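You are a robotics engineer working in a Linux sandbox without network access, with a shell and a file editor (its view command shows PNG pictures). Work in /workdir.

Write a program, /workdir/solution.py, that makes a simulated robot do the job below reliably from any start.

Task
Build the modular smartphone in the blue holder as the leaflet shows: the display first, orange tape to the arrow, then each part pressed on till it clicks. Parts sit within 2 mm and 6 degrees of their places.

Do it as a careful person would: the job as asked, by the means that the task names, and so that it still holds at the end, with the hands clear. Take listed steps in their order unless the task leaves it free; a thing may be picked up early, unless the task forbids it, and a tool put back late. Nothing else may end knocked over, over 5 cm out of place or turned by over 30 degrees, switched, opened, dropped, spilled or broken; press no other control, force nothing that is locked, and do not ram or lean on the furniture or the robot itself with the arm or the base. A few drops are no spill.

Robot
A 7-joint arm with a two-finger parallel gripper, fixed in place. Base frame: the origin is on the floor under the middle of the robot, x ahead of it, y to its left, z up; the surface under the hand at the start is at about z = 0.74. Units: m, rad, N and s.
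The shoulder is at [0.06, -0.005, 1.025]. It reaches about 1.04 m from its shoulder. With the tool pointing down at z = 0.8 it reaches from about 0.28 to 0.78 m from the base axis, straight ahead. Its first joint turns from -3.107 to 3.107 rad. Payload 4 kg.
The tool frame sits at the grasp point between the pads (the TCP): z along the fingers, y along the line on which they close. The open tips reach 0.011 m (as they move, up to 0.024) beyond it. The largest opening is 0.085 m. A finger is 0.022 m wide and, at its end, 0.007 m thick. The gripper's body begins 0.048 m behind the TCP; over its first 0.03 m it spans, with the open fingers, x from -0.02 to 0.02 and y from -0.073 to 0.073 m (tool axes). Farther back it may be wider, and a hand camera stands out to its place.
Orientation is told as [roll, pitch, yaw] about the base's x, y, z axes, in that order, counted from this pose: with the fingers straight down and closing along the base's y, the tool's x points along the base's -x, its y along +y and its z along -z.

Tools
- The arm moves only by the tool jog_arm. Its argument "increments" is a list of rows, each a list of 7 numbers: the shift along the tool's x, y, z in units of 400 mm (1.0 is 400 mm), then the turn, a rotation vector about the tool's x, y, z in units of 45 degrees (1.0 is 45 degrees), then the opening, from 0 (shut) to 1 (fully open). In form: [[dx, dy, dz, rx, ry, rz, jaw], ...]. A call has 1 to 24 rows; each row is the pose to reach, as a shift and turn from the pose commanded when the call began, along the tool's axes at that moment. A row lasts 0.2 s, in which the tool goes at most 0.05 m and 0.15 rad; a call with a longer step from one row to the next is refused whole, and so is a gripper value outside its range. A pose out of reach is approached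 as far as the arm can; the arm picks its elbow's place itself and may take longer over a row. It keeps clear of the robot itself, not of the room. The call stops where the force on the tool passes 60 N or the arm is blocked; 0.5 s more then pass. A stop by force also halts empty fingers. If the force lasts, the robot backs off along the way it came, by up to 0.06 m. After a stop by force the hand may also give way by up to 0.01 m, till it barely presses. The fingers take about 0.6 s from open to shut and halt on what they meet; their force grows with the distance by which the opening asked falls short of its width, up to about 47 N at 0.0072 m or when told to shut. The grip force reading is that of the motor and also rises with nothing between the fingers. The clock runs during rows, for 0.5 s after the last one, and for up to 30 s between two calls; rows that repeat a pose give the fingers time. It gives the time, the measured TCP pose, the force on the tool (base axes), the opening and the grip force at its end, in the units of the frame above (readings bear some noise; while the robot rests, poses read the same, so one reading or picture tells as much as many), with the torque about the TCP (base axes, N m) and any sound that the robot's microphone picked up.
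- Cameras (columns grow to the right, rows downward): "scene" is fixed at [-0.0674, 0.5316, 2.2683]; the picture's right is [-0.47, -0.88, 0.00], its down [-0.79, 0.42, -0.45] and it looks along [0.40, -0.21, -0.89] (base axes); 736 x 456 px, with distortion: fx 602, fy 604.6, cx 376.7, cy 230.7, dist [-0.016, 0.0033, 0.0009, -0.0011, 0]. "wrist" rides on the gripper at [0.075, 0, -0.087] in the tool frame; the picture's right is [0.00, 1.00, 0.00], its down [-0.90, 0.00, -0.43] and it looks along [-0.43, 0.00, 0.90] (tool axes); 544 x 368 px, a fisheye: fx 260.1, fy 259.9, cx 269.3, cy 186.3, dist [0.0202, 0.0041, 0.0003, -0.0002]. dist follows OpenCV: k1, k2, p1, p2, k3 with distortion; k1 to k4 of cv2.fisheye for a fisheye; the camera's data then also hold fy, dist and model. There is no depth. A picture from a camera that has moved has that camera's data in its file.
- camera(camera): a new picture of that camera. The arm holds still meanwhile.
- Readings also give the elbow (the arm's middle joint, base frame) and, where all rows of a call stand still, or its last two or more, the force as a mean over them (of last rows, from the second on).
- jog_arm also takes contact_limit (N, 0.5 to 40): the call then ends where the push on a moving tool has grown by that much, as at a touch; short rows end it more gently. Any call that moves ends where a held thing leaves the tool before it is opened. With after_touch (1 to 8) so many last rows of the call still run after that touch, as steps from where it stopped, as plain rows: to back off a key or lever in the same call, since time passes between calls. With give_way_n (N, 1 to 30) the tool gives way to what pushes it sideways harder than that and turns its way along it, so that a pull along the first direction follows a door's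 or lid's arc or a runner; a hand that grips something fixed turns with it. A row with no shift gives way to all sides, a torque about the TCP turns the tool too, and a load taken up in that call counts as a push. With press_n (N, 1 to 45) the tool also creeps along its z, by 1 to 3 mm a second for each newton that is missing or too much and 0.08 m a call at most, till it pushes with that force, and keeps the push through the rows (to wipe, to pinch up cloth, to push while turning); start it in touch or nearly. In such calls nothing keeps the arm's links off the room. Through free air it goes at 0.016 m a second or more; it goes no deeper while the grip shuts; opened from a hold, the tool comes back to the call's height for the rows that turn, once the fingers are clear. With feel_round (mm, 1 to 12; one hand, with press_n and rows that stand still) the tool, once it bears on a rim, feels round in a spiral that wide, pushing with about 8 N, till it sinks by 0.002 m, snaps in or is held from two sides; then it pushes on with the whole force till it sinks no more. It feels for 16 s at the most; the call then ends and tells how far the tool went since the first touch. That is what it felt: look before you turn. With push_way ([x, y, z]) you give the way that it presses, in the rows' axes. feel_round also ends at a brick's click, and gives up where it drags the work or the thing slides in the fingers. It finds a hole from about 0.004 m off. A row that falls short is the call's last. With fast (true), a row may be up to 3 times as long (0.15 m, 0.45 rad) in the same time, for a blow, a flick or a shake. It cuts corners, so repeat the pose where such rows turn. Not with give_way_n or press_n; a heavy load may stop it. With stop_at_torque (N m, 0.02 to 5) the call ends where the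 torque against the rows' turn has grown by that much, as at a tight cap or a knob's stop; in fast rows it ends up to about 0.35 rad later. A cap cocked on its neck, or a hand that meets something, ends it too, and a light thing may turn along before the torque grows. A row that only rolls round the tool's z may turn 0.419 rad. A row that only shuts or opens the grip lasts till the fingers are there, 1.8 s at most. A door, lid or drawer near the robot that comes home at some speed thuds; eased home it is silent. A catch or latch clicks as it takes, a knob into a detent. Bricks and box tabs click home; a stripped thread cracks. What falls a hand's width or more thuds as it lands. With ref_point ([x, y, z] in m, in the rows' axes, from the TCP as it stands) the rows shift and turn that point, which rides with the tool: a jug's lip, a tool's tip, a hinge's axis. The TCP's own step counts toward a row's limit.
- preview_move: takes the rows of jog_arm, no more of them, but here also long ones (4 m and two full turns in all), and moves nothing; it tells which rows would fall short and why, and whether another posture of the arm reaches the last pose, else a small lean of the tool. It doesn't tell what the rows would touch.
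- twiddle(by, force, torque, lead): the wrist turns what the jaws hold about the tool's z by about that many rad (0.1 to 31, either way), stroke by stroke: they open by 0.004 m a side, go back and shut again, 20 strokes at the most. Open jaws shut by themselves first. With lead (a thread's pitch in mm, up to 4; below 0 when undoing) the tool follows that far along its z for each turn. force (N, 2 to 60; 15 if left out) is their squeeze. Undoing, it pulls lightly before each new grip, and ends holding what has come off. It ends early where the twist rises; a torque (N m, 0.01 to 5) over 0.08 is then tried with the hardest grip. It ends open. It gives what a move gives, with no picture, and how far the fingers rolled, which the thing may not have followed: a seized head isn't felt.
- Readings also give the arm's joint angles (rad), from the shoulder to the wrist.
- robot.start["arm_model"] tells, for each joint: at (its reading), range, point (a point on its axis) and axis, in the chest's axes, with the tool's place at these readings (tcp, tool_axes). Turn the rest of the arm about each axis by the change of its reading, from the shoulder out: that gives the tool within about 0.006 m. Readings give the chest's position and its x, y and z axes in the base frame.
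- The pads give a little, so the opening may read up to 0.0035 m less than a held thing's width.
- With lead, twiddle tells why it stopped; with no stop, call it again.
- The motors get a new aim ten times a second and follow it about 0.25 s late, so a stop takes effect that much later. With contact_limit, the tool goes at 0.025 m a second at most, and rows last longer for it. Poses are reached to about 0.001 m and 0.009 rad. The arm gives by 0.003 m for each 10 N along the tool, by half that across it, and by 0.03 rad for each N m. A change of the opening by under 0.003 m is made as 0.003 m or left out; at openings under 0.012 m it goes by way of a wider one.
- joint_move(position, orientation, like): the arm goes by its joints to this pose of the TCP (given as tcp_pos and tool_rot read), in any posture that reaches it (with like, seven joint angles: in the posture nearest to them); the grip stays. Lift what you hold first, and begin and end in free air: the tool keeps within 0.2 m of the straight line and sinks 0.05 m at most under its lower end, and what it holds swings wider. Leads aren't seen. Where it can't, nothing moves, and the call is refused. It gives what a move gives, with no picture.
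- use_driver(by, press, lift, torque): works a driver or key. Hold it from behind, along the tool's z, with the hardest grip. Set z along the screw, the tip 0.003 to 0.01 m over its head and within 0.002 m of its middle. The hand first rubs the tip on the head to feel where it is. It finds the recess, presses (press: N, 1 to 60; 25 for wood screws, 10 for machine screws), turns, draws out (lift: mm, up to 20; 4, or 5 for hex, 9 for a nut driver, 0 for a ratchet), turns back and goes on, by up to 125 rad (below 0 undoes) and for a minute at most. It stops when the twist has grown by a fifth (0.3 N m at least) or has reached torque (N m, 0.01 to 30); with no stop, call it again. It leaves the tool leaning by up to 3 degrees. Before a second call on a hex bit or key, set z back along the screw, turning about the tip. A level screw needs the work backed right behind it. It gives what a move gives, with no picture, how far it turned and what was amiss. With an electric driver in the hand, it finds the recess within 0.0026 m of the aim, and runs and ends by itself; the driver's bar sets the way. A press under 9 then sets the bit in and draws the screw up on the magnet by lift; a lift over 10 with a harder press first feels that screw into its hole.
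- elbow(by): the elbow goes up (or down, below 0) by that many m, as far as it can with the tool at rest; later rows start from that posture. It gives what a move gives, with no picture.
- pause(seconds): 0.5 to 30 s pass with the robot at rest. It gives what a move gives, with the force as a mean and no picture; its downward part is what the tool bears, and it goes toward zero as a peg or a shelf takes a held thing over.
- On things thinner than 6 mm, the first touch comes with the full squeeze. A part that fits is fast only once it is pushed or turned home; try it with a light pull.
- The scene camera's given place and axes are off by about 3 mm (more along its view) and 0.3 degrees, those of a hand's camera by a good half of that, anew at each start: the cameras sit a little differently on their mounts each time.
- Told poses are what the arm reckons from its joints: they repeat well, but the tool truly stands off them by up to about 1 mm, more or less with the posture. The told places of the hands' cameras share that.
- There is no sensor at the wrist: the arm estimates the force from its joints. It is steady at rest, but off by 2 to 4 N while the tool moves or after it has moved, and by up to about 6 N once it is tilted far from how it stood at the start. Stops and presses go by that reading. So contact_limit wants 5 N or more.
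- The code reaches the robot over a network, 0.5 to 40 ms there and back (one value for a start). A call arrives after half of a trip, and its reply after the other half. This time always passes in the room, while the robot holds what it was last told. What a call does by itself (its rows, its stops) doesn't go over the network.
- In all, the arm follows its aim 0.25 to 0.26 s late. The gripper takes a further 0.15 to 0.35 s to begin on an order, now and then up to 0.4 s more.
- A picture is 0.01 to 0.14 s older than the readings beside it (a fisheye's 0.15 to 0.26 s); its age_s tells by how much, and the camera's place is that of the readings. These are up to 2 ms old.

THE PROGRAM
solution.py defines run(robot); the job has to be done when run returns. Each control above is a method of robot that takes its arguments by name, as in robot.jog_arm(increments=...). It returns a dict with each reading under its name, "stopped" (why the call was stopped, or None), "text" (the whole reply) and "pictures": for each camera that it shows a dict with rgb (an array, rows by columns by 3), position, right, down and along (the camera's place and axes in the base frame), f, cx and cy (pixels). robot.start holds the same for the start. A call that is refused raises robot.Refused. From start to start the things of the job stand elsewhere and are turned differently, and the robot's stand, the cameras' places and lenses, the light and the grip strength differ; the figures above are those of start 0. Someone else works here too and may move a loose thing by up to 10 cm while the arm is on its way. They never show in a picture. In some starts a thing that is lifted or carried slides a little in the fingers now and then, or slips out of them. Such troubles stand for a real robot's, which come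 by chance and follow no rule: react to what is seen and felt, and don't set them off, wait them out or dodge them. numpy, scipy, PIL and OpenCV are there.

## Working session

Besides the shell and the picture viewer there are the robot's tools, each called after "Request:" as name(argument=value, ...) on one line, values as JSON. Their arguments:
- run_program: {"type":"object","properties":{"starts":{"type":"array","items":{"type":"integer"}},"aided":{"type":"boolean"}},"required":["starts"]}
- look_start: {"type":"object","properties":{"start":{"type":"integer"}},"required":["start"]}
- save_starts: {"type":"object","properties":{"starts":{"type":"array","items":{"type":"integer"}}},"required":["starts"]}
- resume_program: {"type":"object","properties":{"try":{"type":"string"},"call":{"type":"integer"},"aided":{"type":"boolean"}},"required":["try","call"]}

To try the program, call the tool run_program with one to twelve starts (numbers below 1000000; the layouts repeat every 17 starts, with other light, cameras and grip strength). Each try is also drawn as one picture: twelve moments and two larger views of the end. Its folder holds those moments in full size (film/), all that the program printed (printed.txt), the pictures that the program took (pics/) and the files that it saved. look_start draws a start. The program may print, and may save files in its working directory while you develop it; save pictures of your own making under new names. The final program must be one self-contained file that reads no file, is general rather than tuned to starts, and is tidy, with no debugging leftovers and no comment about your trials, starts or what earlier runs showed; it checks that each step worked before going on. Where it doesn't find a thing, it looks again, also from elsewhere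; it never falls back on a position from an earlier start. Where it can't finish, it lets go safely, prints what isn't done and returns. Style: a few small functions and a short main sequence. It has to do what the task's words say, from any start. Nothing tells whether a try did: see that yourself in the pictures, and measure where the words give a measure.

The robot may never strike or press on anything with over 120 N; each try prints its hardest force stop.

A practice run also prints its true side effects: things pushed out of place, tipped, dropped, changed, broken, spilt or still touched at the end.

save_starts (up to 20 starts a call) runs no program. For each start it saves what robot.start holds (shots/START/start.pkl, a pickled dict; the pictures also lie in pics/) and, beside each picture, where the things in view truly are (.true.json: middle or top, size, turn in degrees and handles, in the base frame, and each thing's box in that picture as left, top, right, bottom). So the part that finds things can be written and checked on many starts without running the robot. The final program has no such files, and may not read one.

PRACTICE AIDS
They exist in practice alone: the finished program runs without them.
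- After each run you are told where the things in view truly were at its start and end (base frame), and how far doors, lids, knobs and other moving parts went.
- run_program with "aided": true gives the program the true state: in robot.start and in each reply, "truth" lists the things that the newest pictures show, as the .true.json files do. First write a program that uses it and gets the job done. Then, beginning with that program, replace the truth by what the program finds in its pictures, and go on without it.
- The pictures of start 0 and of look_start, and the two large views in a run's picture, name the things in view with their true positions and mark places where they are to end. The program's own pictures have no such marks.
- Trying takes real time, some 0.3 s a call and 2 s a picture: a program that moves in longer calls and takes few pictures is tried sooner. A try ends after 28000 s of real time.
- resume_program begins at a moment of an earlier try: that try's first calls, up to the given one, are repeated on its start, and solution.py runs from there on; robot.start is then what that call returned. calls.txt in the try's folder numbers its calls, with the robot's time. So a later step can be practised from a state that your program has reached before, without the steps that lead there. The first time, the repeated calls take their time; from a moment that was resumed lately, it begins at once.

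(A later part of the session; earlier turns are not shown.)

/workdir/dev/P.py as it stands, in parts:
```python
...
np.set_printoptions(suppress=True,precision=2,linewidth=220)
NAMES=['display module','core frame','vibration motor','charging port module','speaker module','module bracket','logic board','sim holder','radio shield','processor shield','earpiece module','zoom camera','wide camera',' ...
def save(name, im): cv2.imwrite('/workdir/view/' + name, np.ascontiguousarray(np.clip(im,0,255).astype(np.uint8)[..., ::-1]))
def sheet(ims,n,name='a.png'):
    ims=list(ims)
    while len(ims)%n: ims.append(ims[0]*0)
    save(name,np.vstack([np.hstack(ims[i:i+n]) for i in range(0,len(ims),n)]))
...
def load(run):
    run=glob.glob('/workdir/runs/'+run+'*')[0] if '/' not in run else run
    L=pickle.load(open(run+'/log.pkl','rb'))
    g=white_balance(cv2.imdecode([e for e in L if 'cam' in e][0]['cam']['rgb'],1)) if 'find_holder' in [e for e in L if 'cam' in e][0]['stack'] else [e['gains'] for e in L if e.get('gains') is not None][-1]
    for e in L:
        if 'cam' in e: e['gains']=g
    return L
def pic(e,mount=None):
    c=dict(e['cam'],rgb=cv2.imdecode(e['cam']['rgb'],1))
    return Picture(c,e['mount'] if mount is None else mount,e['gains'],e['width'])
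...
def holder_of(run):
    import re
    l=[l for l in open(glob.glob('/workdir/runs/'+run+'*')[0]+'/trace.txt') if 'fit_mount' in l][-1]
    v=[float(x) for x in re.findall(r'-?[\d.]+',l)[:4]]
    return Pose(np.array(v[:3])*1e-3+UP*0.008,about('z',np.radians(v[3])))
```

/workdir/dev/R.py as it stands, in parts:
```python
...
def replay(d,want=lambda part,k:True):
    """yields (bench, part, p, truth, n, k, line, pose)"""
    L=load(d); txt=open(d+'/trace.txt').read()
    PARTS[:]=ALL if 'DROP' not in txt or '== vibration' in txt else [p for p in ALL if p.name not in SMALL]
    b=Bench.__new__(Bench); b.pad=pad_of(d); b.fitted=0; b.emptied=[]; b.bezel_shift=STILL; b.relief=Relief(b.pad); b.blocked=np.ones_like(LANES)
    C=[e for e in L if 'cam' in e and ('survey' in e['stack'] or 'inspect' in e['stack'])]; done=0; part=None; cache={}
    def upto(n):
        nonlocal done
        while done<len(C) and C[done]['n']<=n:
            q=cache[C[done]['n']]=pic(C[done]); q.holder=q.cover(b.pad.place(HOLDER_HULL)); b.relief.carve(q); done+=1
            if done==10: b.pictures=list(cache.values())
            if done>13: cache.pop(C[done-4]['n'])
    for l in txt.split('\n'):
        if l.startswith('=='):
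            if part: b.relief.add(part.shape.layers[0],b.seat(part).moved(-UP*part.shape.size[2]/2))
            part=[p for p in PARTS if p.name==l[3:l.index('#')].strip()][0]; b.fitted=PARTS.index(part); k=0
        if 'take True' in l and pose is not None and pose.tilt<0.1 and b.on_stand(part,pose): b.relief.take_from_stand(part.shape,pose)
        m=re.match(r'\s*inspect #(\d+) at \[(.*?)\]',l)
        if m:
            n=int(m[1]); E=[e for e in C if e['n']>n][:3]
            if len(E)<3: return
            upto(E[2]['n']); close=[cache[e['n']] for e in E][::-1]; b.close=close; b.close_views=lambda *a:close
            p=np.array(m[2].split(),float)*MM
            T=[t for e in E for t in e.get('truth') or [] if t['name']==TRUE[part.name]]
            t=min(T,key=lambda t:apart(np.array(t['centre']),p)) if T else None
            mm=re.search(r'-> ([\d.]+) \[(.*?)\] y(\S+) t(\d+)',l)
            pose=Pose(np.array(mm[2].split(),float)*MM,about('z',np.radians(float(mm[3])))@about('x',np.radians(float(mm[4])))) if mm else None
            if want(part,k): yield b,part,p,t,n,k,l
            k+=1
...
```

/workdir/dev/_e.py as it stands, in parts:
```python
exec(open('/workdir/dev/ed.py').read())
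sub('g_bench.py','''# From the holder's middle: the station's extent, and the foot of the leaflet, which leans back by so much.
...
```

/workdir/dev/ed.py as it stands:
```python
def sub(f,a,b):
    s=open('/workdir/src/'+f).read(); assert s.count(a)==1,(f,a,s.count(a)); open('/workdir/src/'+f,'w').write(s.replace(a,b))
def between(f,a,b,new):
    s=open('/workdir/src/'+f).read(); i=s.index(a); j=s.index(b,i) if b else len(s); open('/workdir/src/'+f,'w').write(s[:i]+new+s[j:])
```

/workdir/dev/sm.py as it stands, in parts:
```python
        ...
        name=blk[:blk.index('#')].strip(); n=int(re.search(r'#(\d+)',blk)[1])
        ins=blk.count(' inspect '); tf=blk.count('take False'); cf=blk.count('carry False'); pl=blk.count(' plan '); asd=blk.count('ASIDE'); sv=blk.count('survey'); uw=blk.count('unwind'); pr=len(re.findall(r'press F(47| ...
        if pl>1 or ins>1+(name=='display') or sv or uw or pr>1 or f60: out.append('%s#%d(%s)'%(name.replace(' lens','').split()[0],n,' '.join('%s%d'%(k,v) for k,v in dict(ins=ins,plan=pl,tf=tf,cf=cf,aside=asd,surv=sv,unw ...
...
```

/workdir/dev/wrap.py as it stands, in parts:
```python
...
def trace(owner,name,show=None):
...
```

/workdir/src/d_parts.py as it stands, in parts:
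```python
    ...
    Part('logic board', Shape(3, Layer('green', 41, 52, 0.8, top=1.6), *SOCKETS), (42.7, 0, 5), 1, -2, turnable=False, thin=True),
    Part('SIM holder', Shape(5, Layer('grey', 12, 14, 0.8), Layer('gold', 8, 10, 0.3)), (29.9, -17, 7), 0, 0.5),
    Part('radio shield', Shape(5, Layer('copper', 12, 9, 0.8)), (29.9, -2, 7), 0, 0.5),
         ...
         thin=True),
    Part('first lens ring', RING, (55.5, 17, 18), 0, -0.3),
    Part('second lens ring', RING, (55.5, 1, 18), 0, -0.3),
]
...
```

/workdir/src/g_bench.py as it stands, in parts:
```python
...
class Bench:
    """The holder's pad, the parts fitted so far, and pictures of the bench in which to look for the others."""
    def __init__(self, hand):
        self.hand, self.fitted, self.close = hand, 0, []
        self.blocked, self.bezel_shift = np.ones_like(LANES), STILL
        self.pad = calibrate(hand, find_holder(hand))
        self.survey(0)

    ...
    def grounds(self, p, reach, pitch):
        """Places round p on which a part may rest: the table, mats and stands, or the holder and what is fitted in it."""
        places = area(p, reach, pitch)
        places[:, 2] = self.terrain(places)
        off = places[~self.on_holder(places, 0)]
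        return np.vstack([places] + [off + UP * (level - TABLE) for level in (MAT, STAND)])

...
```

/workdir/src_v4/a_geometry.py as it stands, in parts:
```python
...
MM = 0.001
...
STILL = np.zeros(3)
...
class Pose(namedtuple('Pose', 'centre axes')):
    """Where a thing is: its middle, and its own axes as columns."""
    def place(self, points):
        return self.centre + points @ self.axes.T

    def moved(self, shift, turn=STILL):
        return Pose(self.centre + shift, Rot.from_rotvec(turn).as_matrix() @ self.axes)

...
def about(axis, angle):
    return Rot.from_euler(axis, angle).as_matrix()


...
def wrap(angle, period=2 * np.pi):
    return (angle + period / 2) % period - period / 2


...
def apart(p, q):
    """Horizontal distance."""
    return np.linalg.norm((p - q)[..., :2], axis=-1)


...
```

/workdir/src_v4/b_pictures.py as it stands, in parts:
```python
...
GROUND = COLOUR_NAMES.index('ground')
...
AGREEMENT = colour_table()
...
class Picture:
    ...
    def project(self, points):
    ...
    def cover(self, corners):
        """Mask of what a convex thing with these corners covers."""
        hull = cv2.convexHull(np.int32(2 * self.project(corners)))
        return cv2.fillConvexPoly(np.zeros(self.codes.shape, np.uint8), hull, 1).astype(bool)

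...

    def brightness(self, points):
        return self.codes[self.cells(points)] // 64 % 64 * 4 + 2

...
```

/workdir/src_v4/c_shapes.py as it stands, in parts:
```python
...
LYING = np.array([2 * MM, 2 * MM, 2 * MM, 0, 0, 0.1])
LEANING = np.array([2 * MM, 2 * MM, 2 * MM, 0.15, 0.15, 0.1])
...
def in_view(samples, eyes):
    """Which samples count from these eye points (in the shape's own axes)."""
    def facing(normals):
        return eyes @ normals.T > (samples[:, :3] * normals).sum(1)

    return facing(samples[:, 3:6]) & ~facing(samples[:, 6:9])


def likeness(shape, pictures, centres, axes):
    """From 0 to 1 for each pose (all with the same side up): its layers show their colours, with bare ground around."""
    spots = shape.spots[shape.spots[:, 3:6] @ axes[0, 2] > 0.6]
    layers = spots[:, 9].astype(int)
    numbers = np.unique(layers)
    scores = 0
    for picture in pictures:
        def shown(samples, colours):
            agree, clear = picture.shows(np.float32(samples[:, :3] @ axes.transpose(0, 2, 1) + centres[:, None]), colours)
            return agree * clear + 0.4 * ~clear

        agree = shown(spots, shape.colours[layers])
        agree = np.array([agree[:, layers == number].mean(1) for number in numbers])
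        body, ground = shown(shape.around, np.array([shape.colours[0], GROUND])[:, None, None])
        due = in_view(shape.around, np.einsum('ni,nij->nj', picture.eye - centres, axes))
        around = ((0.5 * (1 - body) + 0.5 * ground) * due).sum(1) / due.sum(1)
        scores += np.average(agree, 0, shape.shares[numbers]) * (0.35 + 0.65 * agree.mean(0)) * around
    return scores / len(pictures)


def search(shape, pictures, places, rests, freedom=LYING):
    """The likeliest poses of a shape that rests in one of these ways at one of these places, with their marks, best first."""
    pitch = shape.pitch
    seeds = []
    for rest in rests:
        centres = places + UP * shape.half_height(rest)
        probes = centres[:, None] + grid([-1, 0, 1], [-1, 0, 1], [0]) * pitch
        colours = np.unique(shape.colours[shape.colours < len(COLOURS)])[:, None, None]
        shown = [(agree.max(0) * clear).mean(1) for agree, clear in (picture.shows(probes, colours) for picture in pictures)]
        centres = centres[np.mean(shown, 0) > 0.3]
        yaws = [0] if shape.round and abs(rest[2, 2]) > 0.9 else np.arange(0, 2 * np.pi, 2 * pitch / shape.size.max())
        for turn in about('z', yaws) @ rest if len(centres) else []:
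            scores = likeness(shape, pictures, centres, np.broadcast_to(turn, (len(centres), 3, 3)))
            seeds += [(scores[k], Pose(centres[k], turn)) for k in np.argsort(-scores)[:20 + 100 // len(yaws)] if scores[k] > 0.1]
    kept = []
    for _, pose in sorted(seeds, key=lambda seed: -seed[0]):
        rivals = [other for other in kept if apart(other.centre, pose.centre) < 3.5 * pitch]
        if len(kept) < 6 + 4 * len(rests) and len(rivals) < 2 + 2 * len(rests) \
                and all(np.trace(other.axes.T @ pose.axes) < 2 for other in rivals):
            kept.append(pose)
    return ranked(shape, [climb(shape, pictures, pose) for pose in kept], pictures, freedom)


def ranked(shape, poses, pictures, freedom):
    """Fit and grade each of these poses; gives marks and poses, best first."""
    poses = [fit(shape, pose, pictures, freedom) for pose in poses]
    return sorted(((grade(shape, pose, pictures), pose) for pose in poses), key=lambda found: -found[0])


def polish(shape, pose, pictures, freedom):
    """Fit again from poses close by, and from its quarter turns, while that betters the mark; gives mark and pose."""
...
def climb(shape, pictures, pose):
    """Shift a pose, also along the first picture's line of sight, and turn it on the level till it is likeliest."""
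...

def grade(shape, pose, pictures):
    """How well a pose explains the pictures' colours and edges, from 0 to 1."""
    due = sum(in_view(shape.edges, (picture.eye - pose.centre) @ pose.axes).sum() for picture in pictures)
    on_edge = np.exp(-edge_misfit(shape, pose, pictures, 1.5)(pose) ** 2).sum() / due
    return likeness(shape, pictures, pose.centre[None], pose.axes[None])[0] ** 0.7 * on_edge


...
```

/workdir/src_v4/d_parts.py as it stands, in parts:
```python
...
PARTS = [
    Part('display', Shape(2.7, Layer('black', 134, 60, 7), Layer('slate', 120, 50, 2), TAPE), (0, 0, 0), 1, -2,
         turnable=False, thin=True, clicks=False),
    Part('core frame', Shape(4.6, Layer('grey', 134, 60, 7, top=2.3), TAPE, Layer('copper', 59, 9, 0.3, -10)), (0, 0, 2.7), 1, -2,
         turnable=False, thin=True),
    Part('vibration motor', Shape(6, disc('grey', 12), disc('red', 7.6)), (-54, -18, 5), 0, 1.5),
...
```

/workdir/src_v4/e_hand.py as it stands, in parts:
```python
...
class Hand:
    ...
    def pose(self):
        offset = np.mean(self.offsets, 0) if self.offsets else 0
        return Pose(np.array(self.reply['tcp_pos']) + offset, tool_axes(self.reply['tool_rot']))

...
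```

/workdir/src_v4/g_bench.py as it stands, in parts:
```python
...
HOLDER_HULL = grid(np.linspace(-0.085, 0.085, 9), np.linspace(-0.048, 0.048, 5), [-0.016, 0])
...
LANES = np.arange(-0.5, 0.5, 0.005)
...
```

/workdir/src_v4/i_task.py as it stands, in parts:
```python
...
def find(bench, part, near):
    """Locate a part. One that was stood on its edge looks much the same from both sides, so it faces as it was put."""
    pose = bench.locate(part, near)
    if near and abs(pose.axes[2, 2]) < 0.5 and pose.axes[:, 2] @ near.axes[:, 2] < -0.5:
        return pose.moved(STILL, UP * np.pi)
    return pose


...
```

```bash
cd /workdir && export OMP_NUM_THREADS=1 && mv src/f_relief.py dev/old_relief.py && cp src_v4/g_bench.py src/g_bench.py && cat > dev/mkds.py <<'E'
from P import *
import re,os
SMALL=('vibration motor','charging port','speaker','SIM holder','radio shield','processor shield','earpiece','zoom camera','wide camera','first lens ring','second lens ring')
TRUE=dict(zip([p.name for p in PARTS],NAMES))
DS=[]
for d in sorted(glob.glob('/workdir/runs/0*')):
    if not os.path.exists(d+'/trace.txt') or not os.path.exists(d+'/log.pkl'): continue
    txt=open(d+'/trace.txt').read()
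    ls=[l for l in txt.split('\n') if l.strip().startswith('calibrate')]
    if not ls or 'carry False' not in txt: continue
    v=[float(x) for x in re.findall(r'-?[\d.]+',ls[-1])[:4]]
    L=load(d); C=[e for e in L if 'cam' in e and 'inspect' in e['stack']]
    fitted=[]; name=None; seen=[]
    for l in txt.split('\n'):
        if l.startswith('=='):
            if name: fitted.append(name)
            name=l[3:l.index('#')].strip(); dropped=False; yaw=None
        if 'carry False' in l: dropped=True
        m=re.match(r'\s*inspect #(\d+) at \[(.*?)\]',l)
        if m and name in TRUE and dropped:
            n=int(m[1]); E=[e for e in C if e['n']>n][:3]
            if len(E)<3: continue
            p=np.array(m[2].split(),float)*MM
            T=[t for e in E for t in e.get('truth') or [] if t['name']==TRUE[name]]
            if not T: continue
            t=min(T,key=lambda t:apart(np.array(t['centre']),p)); c=np.array(t['centre'])
            if apart(c,p)>0.06 or any(np.linalg.norm(c-s)<0.004 for s in seen): continue
            seen.append(c)
            DS.append(dict(run=d.split('/')[-1],n=n,name=name,fitted=list(fitted),pad=v,p=p,truth=t,E=[{k:e[k] for k in('cam','mount','gains','width')} for e in E][::-1],line=l.strip(),others=[q for q in E[2].get('truth') or []]))
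pickle.dump(DS,open('/workdir/dev/ds.pkl','wb'))
print(len(DS))
for i,s in enumerate(DS):
    if s['name'] not in SMALL: print(i,s['run'],s['name'],'tilt',s['truth']['tilt'],'z',s['truth']['centre'][2],'off %.0f'%(apart(np.array(s['truth']['centre']),s['p'])*1e3),s['line'][s['line'].index('->'):][:7],s['line'][s['line'].find('err'):].split('(')[0] if 'err' in s['line'] else '')
E
cd dev && python3 mkds.py
```

```text
98
0 019_start18 logic board tilt 174 z 0.744 off 1 -> 0.77 err [-0.2  1.2 -2.2] y-0.4 
1 019_start18 logic board tilt 0 z 0.741 off 19 -> 0.60 err [-1.2  0.  -0.8] y-0.2 
2 019_start18 logic board tilt 0 z 0.741 off 1 -> 0.73 err [-0.5  0.9 -0.8] y0.1 
3 019_start18 logic board tilt 0 z 0.741 off 2 -> 0.72 err [-0.9  0.8 -0.9] y-0.3 
4 019_start23 display tilt 3 z 0.761 off 25 -> 0.62 err [-0.4 -0.9  0.3] y-0.3 
5 019_start23 display tilt 0 z 0.757 off 1 -> 0.77 err [-0.5 -0.8  0.7] y-0.3 
6 019_start23 core frame tilt 0 z 0.754 off 1 -> 0.74 err [-1.   0.1  0.5] y0.0 
8 019_start23 logic board tilt 0 z 0.753 off 13 -> 0.64 err [-0.1 -1.1  1. ] y0.1 
9 019_start23 logic board tilt 9 z 0.745 off 21 -> 0.62 err [-1.2 -0.2  0.6] y0.1 
10 019_start31 logic board tilt 0 z 0.741 off 1 -> 0.75 err [0.5 0.5 0.3] y-0.2 
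11 019_start31 logic board tilt 0 z 0.741 off 5 -> 0.75 err [-0.2  0.2  0.4] y-0.1 
12 019_start31 logic board tilt 0 z 0.741 off 1 -> 0.73 err [0.4 0.3 0.3] y0.0 
14 031_start35 logic board tilt 0 z 0.753 off 6 -> 0.52 err [-1.2 -0.3  1.1] y-0.3 
15 046_start55 battery tilt 13 z 0.772 off 34 -> 0.59 err [-0.  -0.4  0.1] y0.5 
16 046_start55 battery tilt 0 z 0.743 off 1 -> 0.77 err [ 0.2 -0.9  0.4] y-0.1 
17 050_start58 battery tilt 3 z 0.766 off 8 -> 0.48 err [ 0.1 -0.7 -0.4] y0.0 
18 050_start58 battery tilt 0 z 0.765 off 1 -> 0.63 err [ 0.2 -1.2  0.6] y-0.2 
19 050_start59 display tilt 1 z 0.755 off 37 -> 0.60 err [-0.7 -1.1  0.7] y-0.4 
20 050_start59 display tilt 0 z 0.757 off 1 -> 0.86 err [-0.8 -1.3  0.3] y-0.1 
21 050_start59 battery tilt 0 z 0.755 off 3 -> 0.89 err [-0.5 -0.6 -0.2] y-0.2 
22 050_start65 core frame tilt 0 z 0.754 off 1 -> 0.78 err [-0.5 -1.9  1. ] y-0.3 
23 050_start65 module bracket tilt 2 z 0.763 off 29 -> 0.51 err [ 5.3 35.5 -4.3] y-80.2 
24 050_start65 module bracket tilt 2 z 0.763 off 36 -> 0.42 err [14.1 32.8  2.7] y-79.1 
25 050_start65 module bracket tilt 7 z 0.763 off 34 -> 0.51 err [-0.3 -1.5  1. ] y0.4 
26 050_start65 module bracket tilt 13 z 0.762 off 7 -> 0.61 err [-0.2 -1.6  1.3] y-0.2 
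27 050_start65 module bracket tilt 27 z 0.755 off 19 -> 0.47 err [-23.8 -38.3   3.1] y-81.4 
28 050_start65 module bracket tilt 25 z 0.753 off 47 -> 0.47 err [-25.8 -37.2   4.8] y88.9 
29 050_start65 module bracket tilt 0 z 0.742 off 0 -> 0.79 err [-0.6 -1.8  0.8] y-0.6 
30 050_start70 display tilt 12 z 0.756 off 28 -> 0.44 err [ 2.5  0.3 -1.6] y-0.7 
31 050_start70 display tilt 15 z 0.754 off 13 -> 0.51 err [-0.2  0.7 -0.1] y0.6 
32 050_start70 display tilt 13 z 0.753 off 1 -> 0.44 err [ 2.9  1.1 -1.4] y0.6 
33 051_start71 display tilt 0 z 0.753 off 48 -> 0.70 err [ 0.2 -0.8  0.3] y-0.2 
34 051_start71 display tilt 0 z 0.757 off 1 -> 0.87 err [ 0.1 -0.5  0.1] y-0.1 
35 051_start71 core frame tilt 4 z 0.759 off 31 -> 0.56 err [-0.  -1.2 -0.1] y-0.4 
36 051_start71 core frame tilt 0 z 0.762 off 1 -> 0.68 err [ 0.4 -0.5  0.1] y-0.1 
37 051_start71 module bracket tilt 2 z 0.763 off 21 -> 0.42 err [-25.4 -30.5 -10.7] y-89.3 
38 051_start71 module bracket tilt 2 z 0.763 off 36 -> 0.57 err [ 0.2 -0.5 -0.5] y-0.2 
39 051_start71 module bracket tilt 2 z 0.763 off 4 -> 0.60 err [-0.4 -0.7 -0.4] y-0.1 
40 051_start71 module bracket tilt 7 z 0.762 off 10 -> 0.57 err [ 0.3 -1.1  0.2] y0.3 
41 051_start71 module bracket tilt 0 z 0.742 off 1 -> 0.76 err [-0.8 -0.8  0.3] y-0.2 
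42 051_start71 logic board tilt 2 z 0.765 off 48 -> 0.57 err [-0.7 -0.2 -0.3] y-0.4 
43 051_start71 logic board tilt 2 z 0.765 off 3 -> 0.61 err [-0.3 -0.8 -0.2] y-0.4 
44 051_start71 battery tilt 6 z 0.754 off 0 -> 0.68 err [-0.3 -0.7 -0.1] y0.3 
45 051_start71 battery tilt 0 z 0.765 off 1 -> 0.65 err [-0.1 -1.2  0.3] y0.2 
46 051_start71 charging coil tilt 41 z 0.757 off 49 -> 0.52 err [-0.6 -0.8 -0.5] y0.5 
47 051_start71 back shell tilt 20 z 0.763 off 52 -> 0.82 err [-0.3 -0.6 -0.5] y0.0 
48 051_start71 back shell tilt 23 z 0.762 off 3 -> 0.71 err [ 0.  -1.1 -0.2] y-0.4 
49 051_start72 display tilt 16 z 0.755 off 40 -> 0.42 err [ 0.  -1.  -0.8] y0.5 
50 051_start72 display tilt 0 z 0.741 off 6 -> 0.85 err [ 0.2 -0.3 -0.3] y0.0 
51 051_start72 display tilt 0 z 0.757 off 1 -> 0.83 err [-0.1 -1.1  0.1] y0.1 
52 051_start72 core frame tilt 3 z 0.758 off 33 -> 0.57 err [-0.4 -0.4 -0.3] y-0.4 
53 051_start72 core frame tilt 0 z 0.762 off 0 -> 0.71 err [-0.2 -0.2  0. ] y-0.1 
54 051_start72 module bracket tilt 29 z 0.756 off 41 -> 0.43 err [-10.1  64.5  22.3] y-79.7 
55 051_start72 module bracket tilt 9 z 0.746 off 55 -> 0.72 err [ 0.2 -1.1  0.1] y0.1 
56 051_start72 module bracket tilt 10 z 0.764 off 5 -> 0.49 err [-0.3 -0.5  0. ] y-0.0 
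57 051_start72 module bracket tilt 5 z 0.767 off 47 -> 0.57 err [ 0.4 -0.7 -0.6] y0.2 
58 051_start72 module bracket tilt 12 z 0.765 off 4 -> 0.42 err [  0.7 -42.6  -2.2] y87.7 
59 051_start73 display tilt 14 z 0.753 off 49 -> 0.42 err [-0.4 -0.   0.2] y-0.4 
60 051_start74 display tilt 3 z 0.761 off 25 -> 0.55 err [-0.1  0.2 -0.4] y0.3 
61 051_start74 display tilt 0 z 0.757 off 0 -> 0.87 err [-0.3 -0.8  0.4] y0.1 
62 051_start74 core frame tilt 17 z 0.758 off 50 -> 0.56 err [-0.7 -0.7  0.4] y-0.3 
63 051_start74 core frame tilt 17 z 0.758 off 5 -> 0.57 err [-0.1 -0.3  0.2] y0.1 
64 051_start74 core frame tilt 13 z 0.755 off 5 -> 0.53 err [0.1 0.2 0.8] y-0.5 
65 051_start74 core frame tilt 11 z 0.755 off 6 -> 0.53 err [-0.7 -0.5  0.3] y-0.6 
66 051_start74 core frame tilt 10 z 0.754 off 11 -> 0.55 err [-0.  -0.   1.4] y-0.5 
67 051_start74 core frame tilt 10 z 0.754 off 5 -> 0.55 err [-0.3 -0.2  0.4] y-0.1 
68 051_start75 display tilt 4 z 0.762 off 35 -> 0.45 err [ 1.  -0.4  0.1] y-0.2 
69 051_start75 display tilt 0 z 0.757 off 1 -> 0.85 err [ 1.1 -0.6  0.8] y0.1 
70 051_start75 core frame tilt 3 z 0.757 off 32 -> 0.55 err [ 0.7 -0.6  1.1] y0.2 
71 051_start75 core frame tilt 0 z 0.762 off 1 -> 0.73 err [1.  0.  0.7] y0.1 
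72 051_start75 module bracket tilt 0 z 0.747 off 31 -> 0.68 err [ 0.4 -0.1  1.2] y0.1 
73 051_start75 logic board tilt 4 z 0.748 off 35 -> 0.55 err [ 1.2 -0.5  0.6] y-0.0 
74 051_start75 logic board tilt 0 z 0.741 off 1 -> 0.73 err [ 1.3 -0.7  0.9] y-0.4 
75 051_start75 battery tilt 33 z 0.763 off 49 -> 0.40 err [ 21.8 -75.1 -11.8] y-178.7 
76 051_start75 battery tilt 37 z 0.766 off 8 -> 0.32 err [ -1.  -44.8   4.8] y-95.0 
77 051_start76 display tilt 0 z 0.762 off 33 -> 0.60 err [ 0.7 -0.3 -0.1] y0.3 
78 051_start76 display tilt 0 z 0.757 off 1 -> 0.86 err [ 0.6 -0.4  0.2] y0.1 
79 051_start76 core frame tilt 0 z 0.762 off 1 -> 0.71 err [ 0.5 -0.8 -0.2] y-0.3 
80 051_start76 module bracket tilt 3 z 0.762 off 50 -> 0.56 err [ 0.6 -0.7 -0.3] y0.1 
81 051_start76 module bracket tilt 4 z 0.762 off 8 -> 0.57 err [-0.1 -0.8 -0.3] y0.2 
82 051_start76 module bracket tilt 0 z 0.742 off 2 -> 0.79 err [ 0.  -0.2 -0.1] y0.1 
83 051_start76 logic board tilt 0 z 0.746 off 35 -> 0.65 err [ 0.2 -0.7 -0. ] y-0.1 
84 051_start76 logic board tilt 25 z 0.752 off 29 -> 0.34 err [-0.8  0.5 -4.1] y90.3 
85 051_start76 battery tilt 11 z 0.76 off 29 -> 0.60 err [ 0.9 -0.6  0.3] y0.1 
86 051_start76 battery tilt 0 z 0.765 off 1 -> 0.63 err [ 0.7 -0.4  0.4] y0.0 
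87 051_start76 charging coil tilt 13 z 0.754 off 35 -> 0.67 err [ 0.7 -0.4 -0.5] y0.0 
88 051_start76 charging coil tilt 14 z 0.753 off 4 -> 0.56 err [ 0.6 -0.2 -0.8] y0.3 
89 051_start76 charging coil tilt 14 z 0.753 off 5 -> 0.49 err [ 2.2 -0.2 -1.3] y-89.4 
90 051_start77 display tilt 4 z 0.761 off 35 -> 0.47 err [ 0.5 -1.1 -0.5] y0.2 
91 051_start77 display tilt 0 z 0.757 off 1 -> 0.79 err [ 0.1 -1.1  0.7] y-0.1 
92 051_start77 core frame tilt 19 z 0.759 off 31 -> 0.62 err [ 0.6 -0.8 -0.1] y-0.1 
93 051_start77 core frame tilt 18 z 0.758 off 5 -> 0.62 err [ 0.1 -1.1  0.3] y0.3 
94 051_start77 core frame tilt 13 z 0.755 off 5 -> 0.57 err [-0.2 -0.7  1. ] y-0.3 
95 051_start77 core frame tilt 11 z 0.755 off 4 -> 0.47 err [ 0.6 -0.8  0. ] y-0.1 
96 051_start77 core frame tilt 11 z 0.754 off 5 -> 0.49 err [-0.  -1.2  0.6] y-0.3 
97 051_start77 core frame tilt 10 z 0.754 off 5 -> 0.53 err [ 1.1 -1.2  2.5] y-0.7 
```

```bash
cd /workdir && export OMP_NUM_THREADS=1 && cat > dev/D.py <<'E'
from P import *
import P
ALL=list(PARTS)
DS=pickle.load(open('/workdir/dev/ds.pkl','rb'))
def bench_of(s):
    part=[p for p in ALL if p.name==s['name']][0]
    PARTS[:]=[p for p in ALL if p.name in s['fitted']]+ALL[ALL.index(part):]
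    b=Bench.__new__(Bench); v=s['pad']; b.pad=Pose(np.array(v[:3])*MM,about('z',np.radians(v[3]))); b.fitted=len(s['fitted']); b.emptied=[]; b.bezel_shift=STILL; b.blocked=np.ones_like(LANES)
    close=[pic(e) for e in s['E']]
    for q in close: q.holder=q.cover(b.pad.place(HOLDER_HULL))
    b.close=b.pictures=close; b.close_views=lambda *a:close
    return b,part
def err(part,pose,t):
    if pose is None: return 'none'
    e=(pose.centre-t['centre'])*1e3; y=np.degrees(wrap(pose.yaw-np.radians(t['yaw']),np.pi if part.turnable else 2*np.pi))*(not part.shape.round); dt=np.degrees(pose.tilt)-t['tilt']
    return 'ok' if np.abs(e).max()<2.3 and abs(y)<2 and abs(dt)<3 else 'BAD %s y%.0f t%.0f'%(e.round(0),y,np.degrees(pose.tilt))
E
cat > dev/t60.py <<'E'
from D import *
ims=[]
for i in (23,27,30,37,46,54,58,75,76,84,89,97):
    s=DS[i]; b,part=bench_of(s); c=np.array(s['truth']['centre'])
    q=b.close[0]; u=q.project(c); k=1.6 if part.shape.size.max()<0.1 else 1
    M=np.array([[k,0,160-k*u[0]],[0,k,150-k*u[1]]]); im=np.clip(cv2.warpAffine(q.rgb,M,(320,300),flags=cv2.INTER_CUBIC),0,255).astype(np.uint8)
    cv2.putText(im,'%d %s %s'%(i,s['name'],s['truth']['tilt']),(2,14),0,0.5,(255,255,0),1,cv2.LINE_AA); ims.append(im)
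sheet(ims,4)
E
cd dev && python3 t60.py
```

```text
(no output)
```

View /workdir/view/a.png

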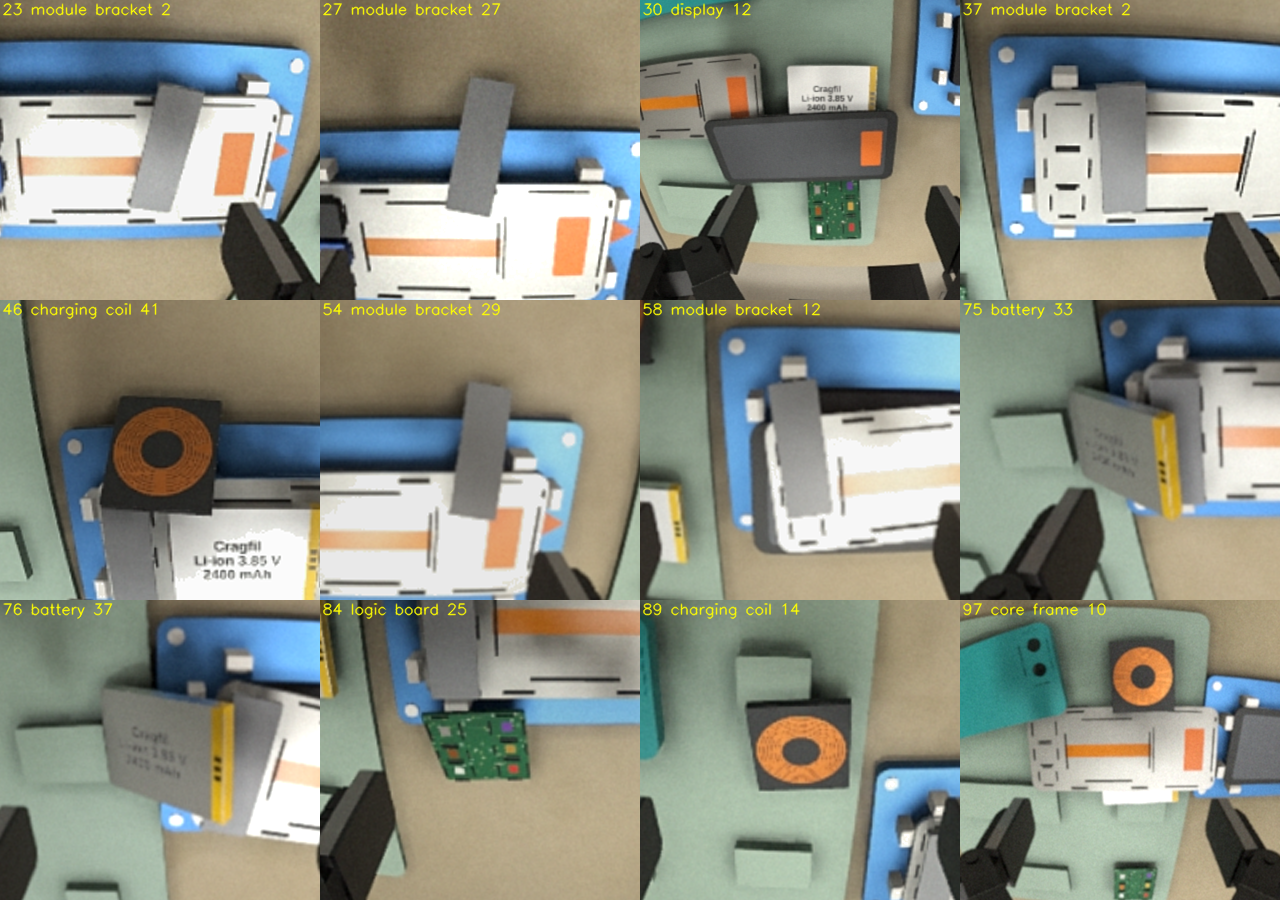

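```bash
cd /workdir && export OMP_NUM_THREADS=1 && python3 - <<'E'
exec(open('/workdir/dev/ed.py').read())
sub('c_shapes.py','''def search(shape, pictures, places, rests, freedom=LYING):
    """The likeliest poses of a shape that rests in one of these ways at one of these places, with their marks, best first."""
    pitch = shape.pitch
''','''def search(shape, pictures, places, rests, freedom=LYING, turns=(0, 2 * np.pi)):
    """The likeliest poses of a shape that rests in one of these ways at one of these places, with their marks, best first."""
    pitch = shape.pitch
''')
sub('c_shapes.py',"np.arange(0, 2 * np.pi, 2 * pitch / shape.size.max())","np.arange(*turns, 2 * pitch / shape.size.max())")
sub('c_shapes.py','''    return ranked(shape, [climb(shape, pictures, pose) for pose in kept], pictures, freedom)
''','''    return ranked(shape, [(tumble if freedom is LEANING else climb)(shape, pictures, pose) for pose in kept], pictures, freedom)
''')
sub('c_shapes.py','''def grade(''','''def tumble(shape, pictures, pose):
    """Shift and tilt a pose at random, by ever less, keeping to the likeliest."""
    chance = np.random.default_rng(0)
    middle, spread = np.zeros(6), np.r_[0.7, 0.7, 1.2, np.array([2, 2, 1]) / shape.size.max()] * shape.pitch
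    for _ in range(12):
        steps = middle + chance.normal(size=(150, 6)) * spread * np.sign(np.arange(150))[:, None]
        scores = likeness(shape, pictures, pose.centre + steps[:, :3], Rot.from_rotvec(steps[:, 3:]).as_matrix() @ pose.axes)
        best = steps[np.argsort(-scores)[:15]]
        middle, spread = best.mean(0), 0.4 * spread + 0.6 * best.std(0)
    return pose.moved(*middle.reshape(2, 3))


def grade(''')
E
cat > dev/t61.py <<'E'
from D import *
rng=np.random.default_rng(1)
idx=[int(a) for a in sys.argv[1].split(',')] if len(sys.argv)>1 else [i for i,s in enumerate(DS) if s['truth']['tilt']>1 and s['truth']['tilt']<60]
for i in idx:
    s=DS[i]; b,part=bench_of(s); t=s['truth']; c=np.array(t['centre']); shape=part.shape
    if shape.size.max()<0.025: continue
    p=c+rng.uniform(-0.015,0.015,3); yaw=np.radians(t['yaw'])+rng.uniform(-0.25,0.25)
    t0=time.time()
    places=b.grounds(p,0.04,shape.pitch)
    tilts=[np.eye(3)]+list(Rot.from_rotvec(about('z',np.arange(8)*np.pi/4)[:,:,0]*[0.4,min(0.4,0.022/shape.size[0]),0]).as_matrix())
    F=search(shape,b.close,places,tilts,LEANING,(yaw-0.4,yaw+0.45))
    t1=time.time()
    m,pose=polish(shape,F[0][1],b.close,LEANING)
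    bad=[mm for mm,q in F if np.linalg.norm(q.centre-c)>0.006]
    print(i,s['name'],t['tilt'],'%.2f %.2f'%(F[0][0],m),err(part,pose,t),'| n %d wrong %.2f'%(len(F),max(bad+[0])),'%.0f %.0fs'%(t1-t0,time.time()-t1),flush=True)
E
cd dev && timeout 550 python3 t61.py
```

```text
4 display 3 0.36 0.62 ok | n 9 wrong 0.18 1 2s
9 logic board 9 0.64 0.64 ok | n 3 wrong 0.25 1 0s
15 battery 13 0.65 0.65 ok | n 8 wrong 0.28 1 0s
17 battery 3 0.53 0.53 ok | n 5 wrong 0.29 1 1s
23 module bracket 2 0.43 0.44 BAD [ 4. -1. -3.] y-0 t26 | n 14 wrong 0.31 2 0s
24 module bracket 2 0.33 0.58 ok | n 12 wrong 0.29 2 1s
25 module bracket 7 0.50 0.52 BAD [ 6. 38. 12.] y-36 t45 | n 13 wrong 0.50 1 0s
26 module bracket 13 0.61 0.68 ok | n 14 wrong 0.38 2 0s
27 module bracket 27 0.49 0.53 BAD [ 0. -1.  2.] y1 t22 | n 10 wrong 0.41 2 1s
28 module bracket 25 0.65 0.76 ok | n 11 wrong 0.54 2 0s
30 display 12 0.56 0.63 ok | n 5 wrong 0.20 2 1s
31 display 15 0.57 0.57 ok | n 6 wrong 0.15 2 1s
32 display 13 0.62 0.62 ok | n 4 wrong 0.36 1 1s
35 core frame 4 0.53 0.63 ok | n 6 wrong 0.43 2 1s
37 module bracket 2 0.36 0.37 BAD [-3. 25.  1.] y19 t37 | n 14 wrong 0.36 2 0s
38 module bracket 2 0.45 0.60 ok | n 14 wrong 0.41 2 1s
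39 module bracket 2 0.51 0.63 ok | n 15 wrong 0.37 2 1s
40 module bracket 7 0.49 0.63 ok | n 14 wrong 0.27 2 1s
42 logic board 2 0.61 0.61 ok | n 5 wrong 0.28 1 0s
43 logic board 2 0.66 0.66 ok | n 4 wrong 0.24 0 0s
44 battery 6 0.66 0.76 ok | n 3 wrong 0.22 1 0s
46 charging coil 41 0.64 0.65 ok | n 6 wrong 0.19 1 0s
47 back shell 20 0.74 0.91 ok | n 5 wrong 0.39 1 0s
48 back shell 23 0.63 0.79 ok | n 5 wrong 0.63 1 1s
49 display 16 0.27 0.35 ok | n 5 wrong 0.20 1 1s
52 core frame 3 0.63 0.64 ok | n 6 wrong 0.25 2 0s
54 module bracket 29 0.70 0.70 ok | n 10 wrong 0.32 1 0s
55 module bracket 9 0.80 0.80 ok | n 6 wrong 0.44 1 0s
56 module bracket 10 0.44 0.46 BAD [ 6. -1. -1.] y0 t11 | n 10 wrong 0.44 1 1s
57 module bracket 5 0.45 0.63 ok | n 17 wrong 0.28 2 1s
58 module bracket 12 0.31 0.47 BAD [ 8.  1. -3.] y-1 t12 | n 10 wrong 0.31 1 1s
59 display 14 0.34 0.46 ok | n 7 wrong 0.20 2 1s
60 display 3 0.61 0.61 ok | n 7 wrong 0.23 1 1s
62 core frame 17 0.62 0.62 ok | n 5 wrong 0.20 2 0s
63 core frame 17 0.64 0.64 ok | n 6 wrong 0.17 2 1s
64 core frame 13 0.65 0.65 ok | n 6 wrong 0.15 2 0s
65 core frame 11 0.63 0.63 ok | n 6 wrong 0.22 2 0s
66 core frame 10 0.60 0.60 ok | n 6 wrong 0.23 2 0s
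67 core frame 10 0.64 0.64 ok | n 5 wrong 0.19 2 0s
68 display 4 0.57 0.57 ok | n 7 wrong 0.16 1 1s
70 core frame 3 0.61 0.61 ok | n 5 wrong 0.30 2 0s
73 logic board 4 0.61 0.61 ok | n 4 wrong 0.29 1 0s
75 battery 33 0.49 0.49 ok | n 4 wrong 0.19 0 1s
76 battery 37 0.43 0.53 ok | n 6 wrong 0.23 1 1s
80 module bracket 3 0.62 0.62 ok | n 17 wrong 0.38 2 0s
81 module bracket 4 0.50 0.63 ok | n 16 wrong 0.28 2 0s
84 logic board 25 0.63 0.63 ok | n 4 wrong 0.24 0 0s
85 battery 11 0.66 0.67 ok | n 4 wrong 0.31 0 0s
87 charging coil 13 0.74 0.74 ok | n 5 wrong 0.12 1 0s
88 charging coil 14 0.70 0.70 ok | n 6 wrong 0.20 1 0s
89 charging coil 14 0.68 0.68 ok | n 9 wrong 0.30 1 1s
90 display 4 0.37 0.53 ok | n 5 wrong 0.28 1 1s
92 core frame 19 0.68 0.68 ok | n 7 wrong 0.23 2 0s
93 core frame 18 0.68 0.68 ok | n 6 wrong 0.26 2 0s
94 core frame 13 0.63 0.64 ok | n 7 wrong 0.23 1 0s
95 core frame 11 0.52 0.52 ok | n 4 wrong 0.20 1 1s
96 core frame 11 0.54 0.54 ok | n 6 wrong 0.28 2 1s
97 core frame 10 0.55 0.56 ok | n 6 wrong 0.23 2 1s
```

```bash
cd /workdir && export OMP_NUM_THREADS=1 && python3 - <<'E'
exec(open('/workdir/dev/ed.py').read())
between('c_shapes.py','def likeness(','def search(','''def likeness(shape, pictures, centres, axes):
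    """From 0 to 1 for each pose (all with the same side up): its layers show their colours, and around it is bare ground,
    or at least another colour or shade."""
    spots = shape.spots[shape.spots[:, 3:6] @ axes[0, 2] > 0.6]
    layers = spots[:, 9].astype(int)
    numbers = np.unique(layers)
    inner, outer = (np.float32(samples[:, :3] @ axes.transpose(0, 2, 1) + centres[:, None]) for samples in (spots, shape.around))
    scores = 0
    for picture in pictures:
        agree, shade = picture.colours(inner, shape.colours[layers])
        agree = np.array([agree[:, layers == number].mean(1) for number in numbers])
        (body, ground), beyond = picture.colours(outer, np.array([shape.colours[0], GROUND])[:, None, None])
        shade = shade[:, layers == 0]
        contrast = (np.abs(beyond - shade.mean(1, keepdims=True)) - 2 * shade.std(1, keepdims=True) - 10) / 30
        due = in_view(shape.around, np.einsum('ni,nij->nj', picture.eye - centres, axes))
        around = ((0.5 * np.maximum(1 - body, contrast.clip(0, 1)) + 0.5 * ground) * due).sum(1) / due.sum(1)
        scores += np.average(agree, 0, shape.shares[numbers]) * (0.35 + 0.65 * agree.mean(0)) * around
    return scores / len(pictures)


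''')
sub('b_pictures.py','''    def brightness(self, points):
''','''    def colours(self, points, colours):
        cells = self.cells(points)
        agree, clear = np.maximum(AGREEMENT[colours, self.codes[cells]], (colours == GROUND) & self.holder[cells]), self.clear[cells]
        return agree * clear + 0.4 * ~clear, self.codes[cells] // 64 % 64 * 4 + 2

    def brightness(self, points):
''')
E
cd dev && timeout 550 python3 t61.py 23,24,25,26,27,28,37,38,39,40,54,55,56,57,58,80,81,49,59,90,75,76
```

```text
23 module bracket 2 0.71 0.74 ok | n 9 wrong 0.46 2 0s
24 module bracket 2 0.73 0.74 ok | n 10 wrong 0.42 1 0s
25 module bracket 7 0.61 0.65 ok | n 11 wrong 0.39 1 0s
26 module bracket 13 0.78 0.78 ok | n 13 wrong 0.35 2 0s
27 module bracket 27 0.57 0.60 BAD [ 0. -1.  1.] y1 t22 | n 11 wrong 0.30 2 0s
28 module bracket 25 0.81 0.81 ok | n 8 wrong 0.29 1 0s
37 module bracket 2 0.66 0.69 ok | n 12 wrong 0.39 2 0s
38 module bracket 2 0.65 0.66 ok | n 13 wrong 0.35 2 0s
39 module bracket 2 0.73 0.74 ok | n 18 wrong 0.37 2 0s
40 module bracket 7 0.72 0.73 ok | n 16 wrong 0.35 2 0s
54 module bracket 29 0.79 0.79 ok | n 11 wrong 0.28 2 0s
55 module bracket 9 0.81 0.81 ok | n 7 wrong 0.36 1 0s
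56 module bracket 10 0.63 0.62 ok | n 9 wrong 0.43 1 1s
57 module bracket 5 0.71 0.72 ok | n 16 wrong 0.33 2 0s
58 module bracket 12 0.63 0.67 ok | n 7 wrong 0.46 1 0s
80 module bracket 3 0.73 0.74 ok | n 15 wrong 0.43 2 0s
81 module bracket 4 0.69 0.72 ok | n 14 wrong 0.35 2 0s
49 display 16 0.52 0.52 ok | n 6 wrong 0.21 2 1s
59 display 14 0.23 0.49 ok | n 7 wrong 0.22 2 2s
90 display 4 0.36 0.54 ok | n 6 wrong 0.24 2 1s
75 battery 33 0.50 0.51 ok | n 5 wrong 0.25 1 1s
76 battery 37 0.44 0.55 ok | n 5 wrong 0.16 1 1s
```

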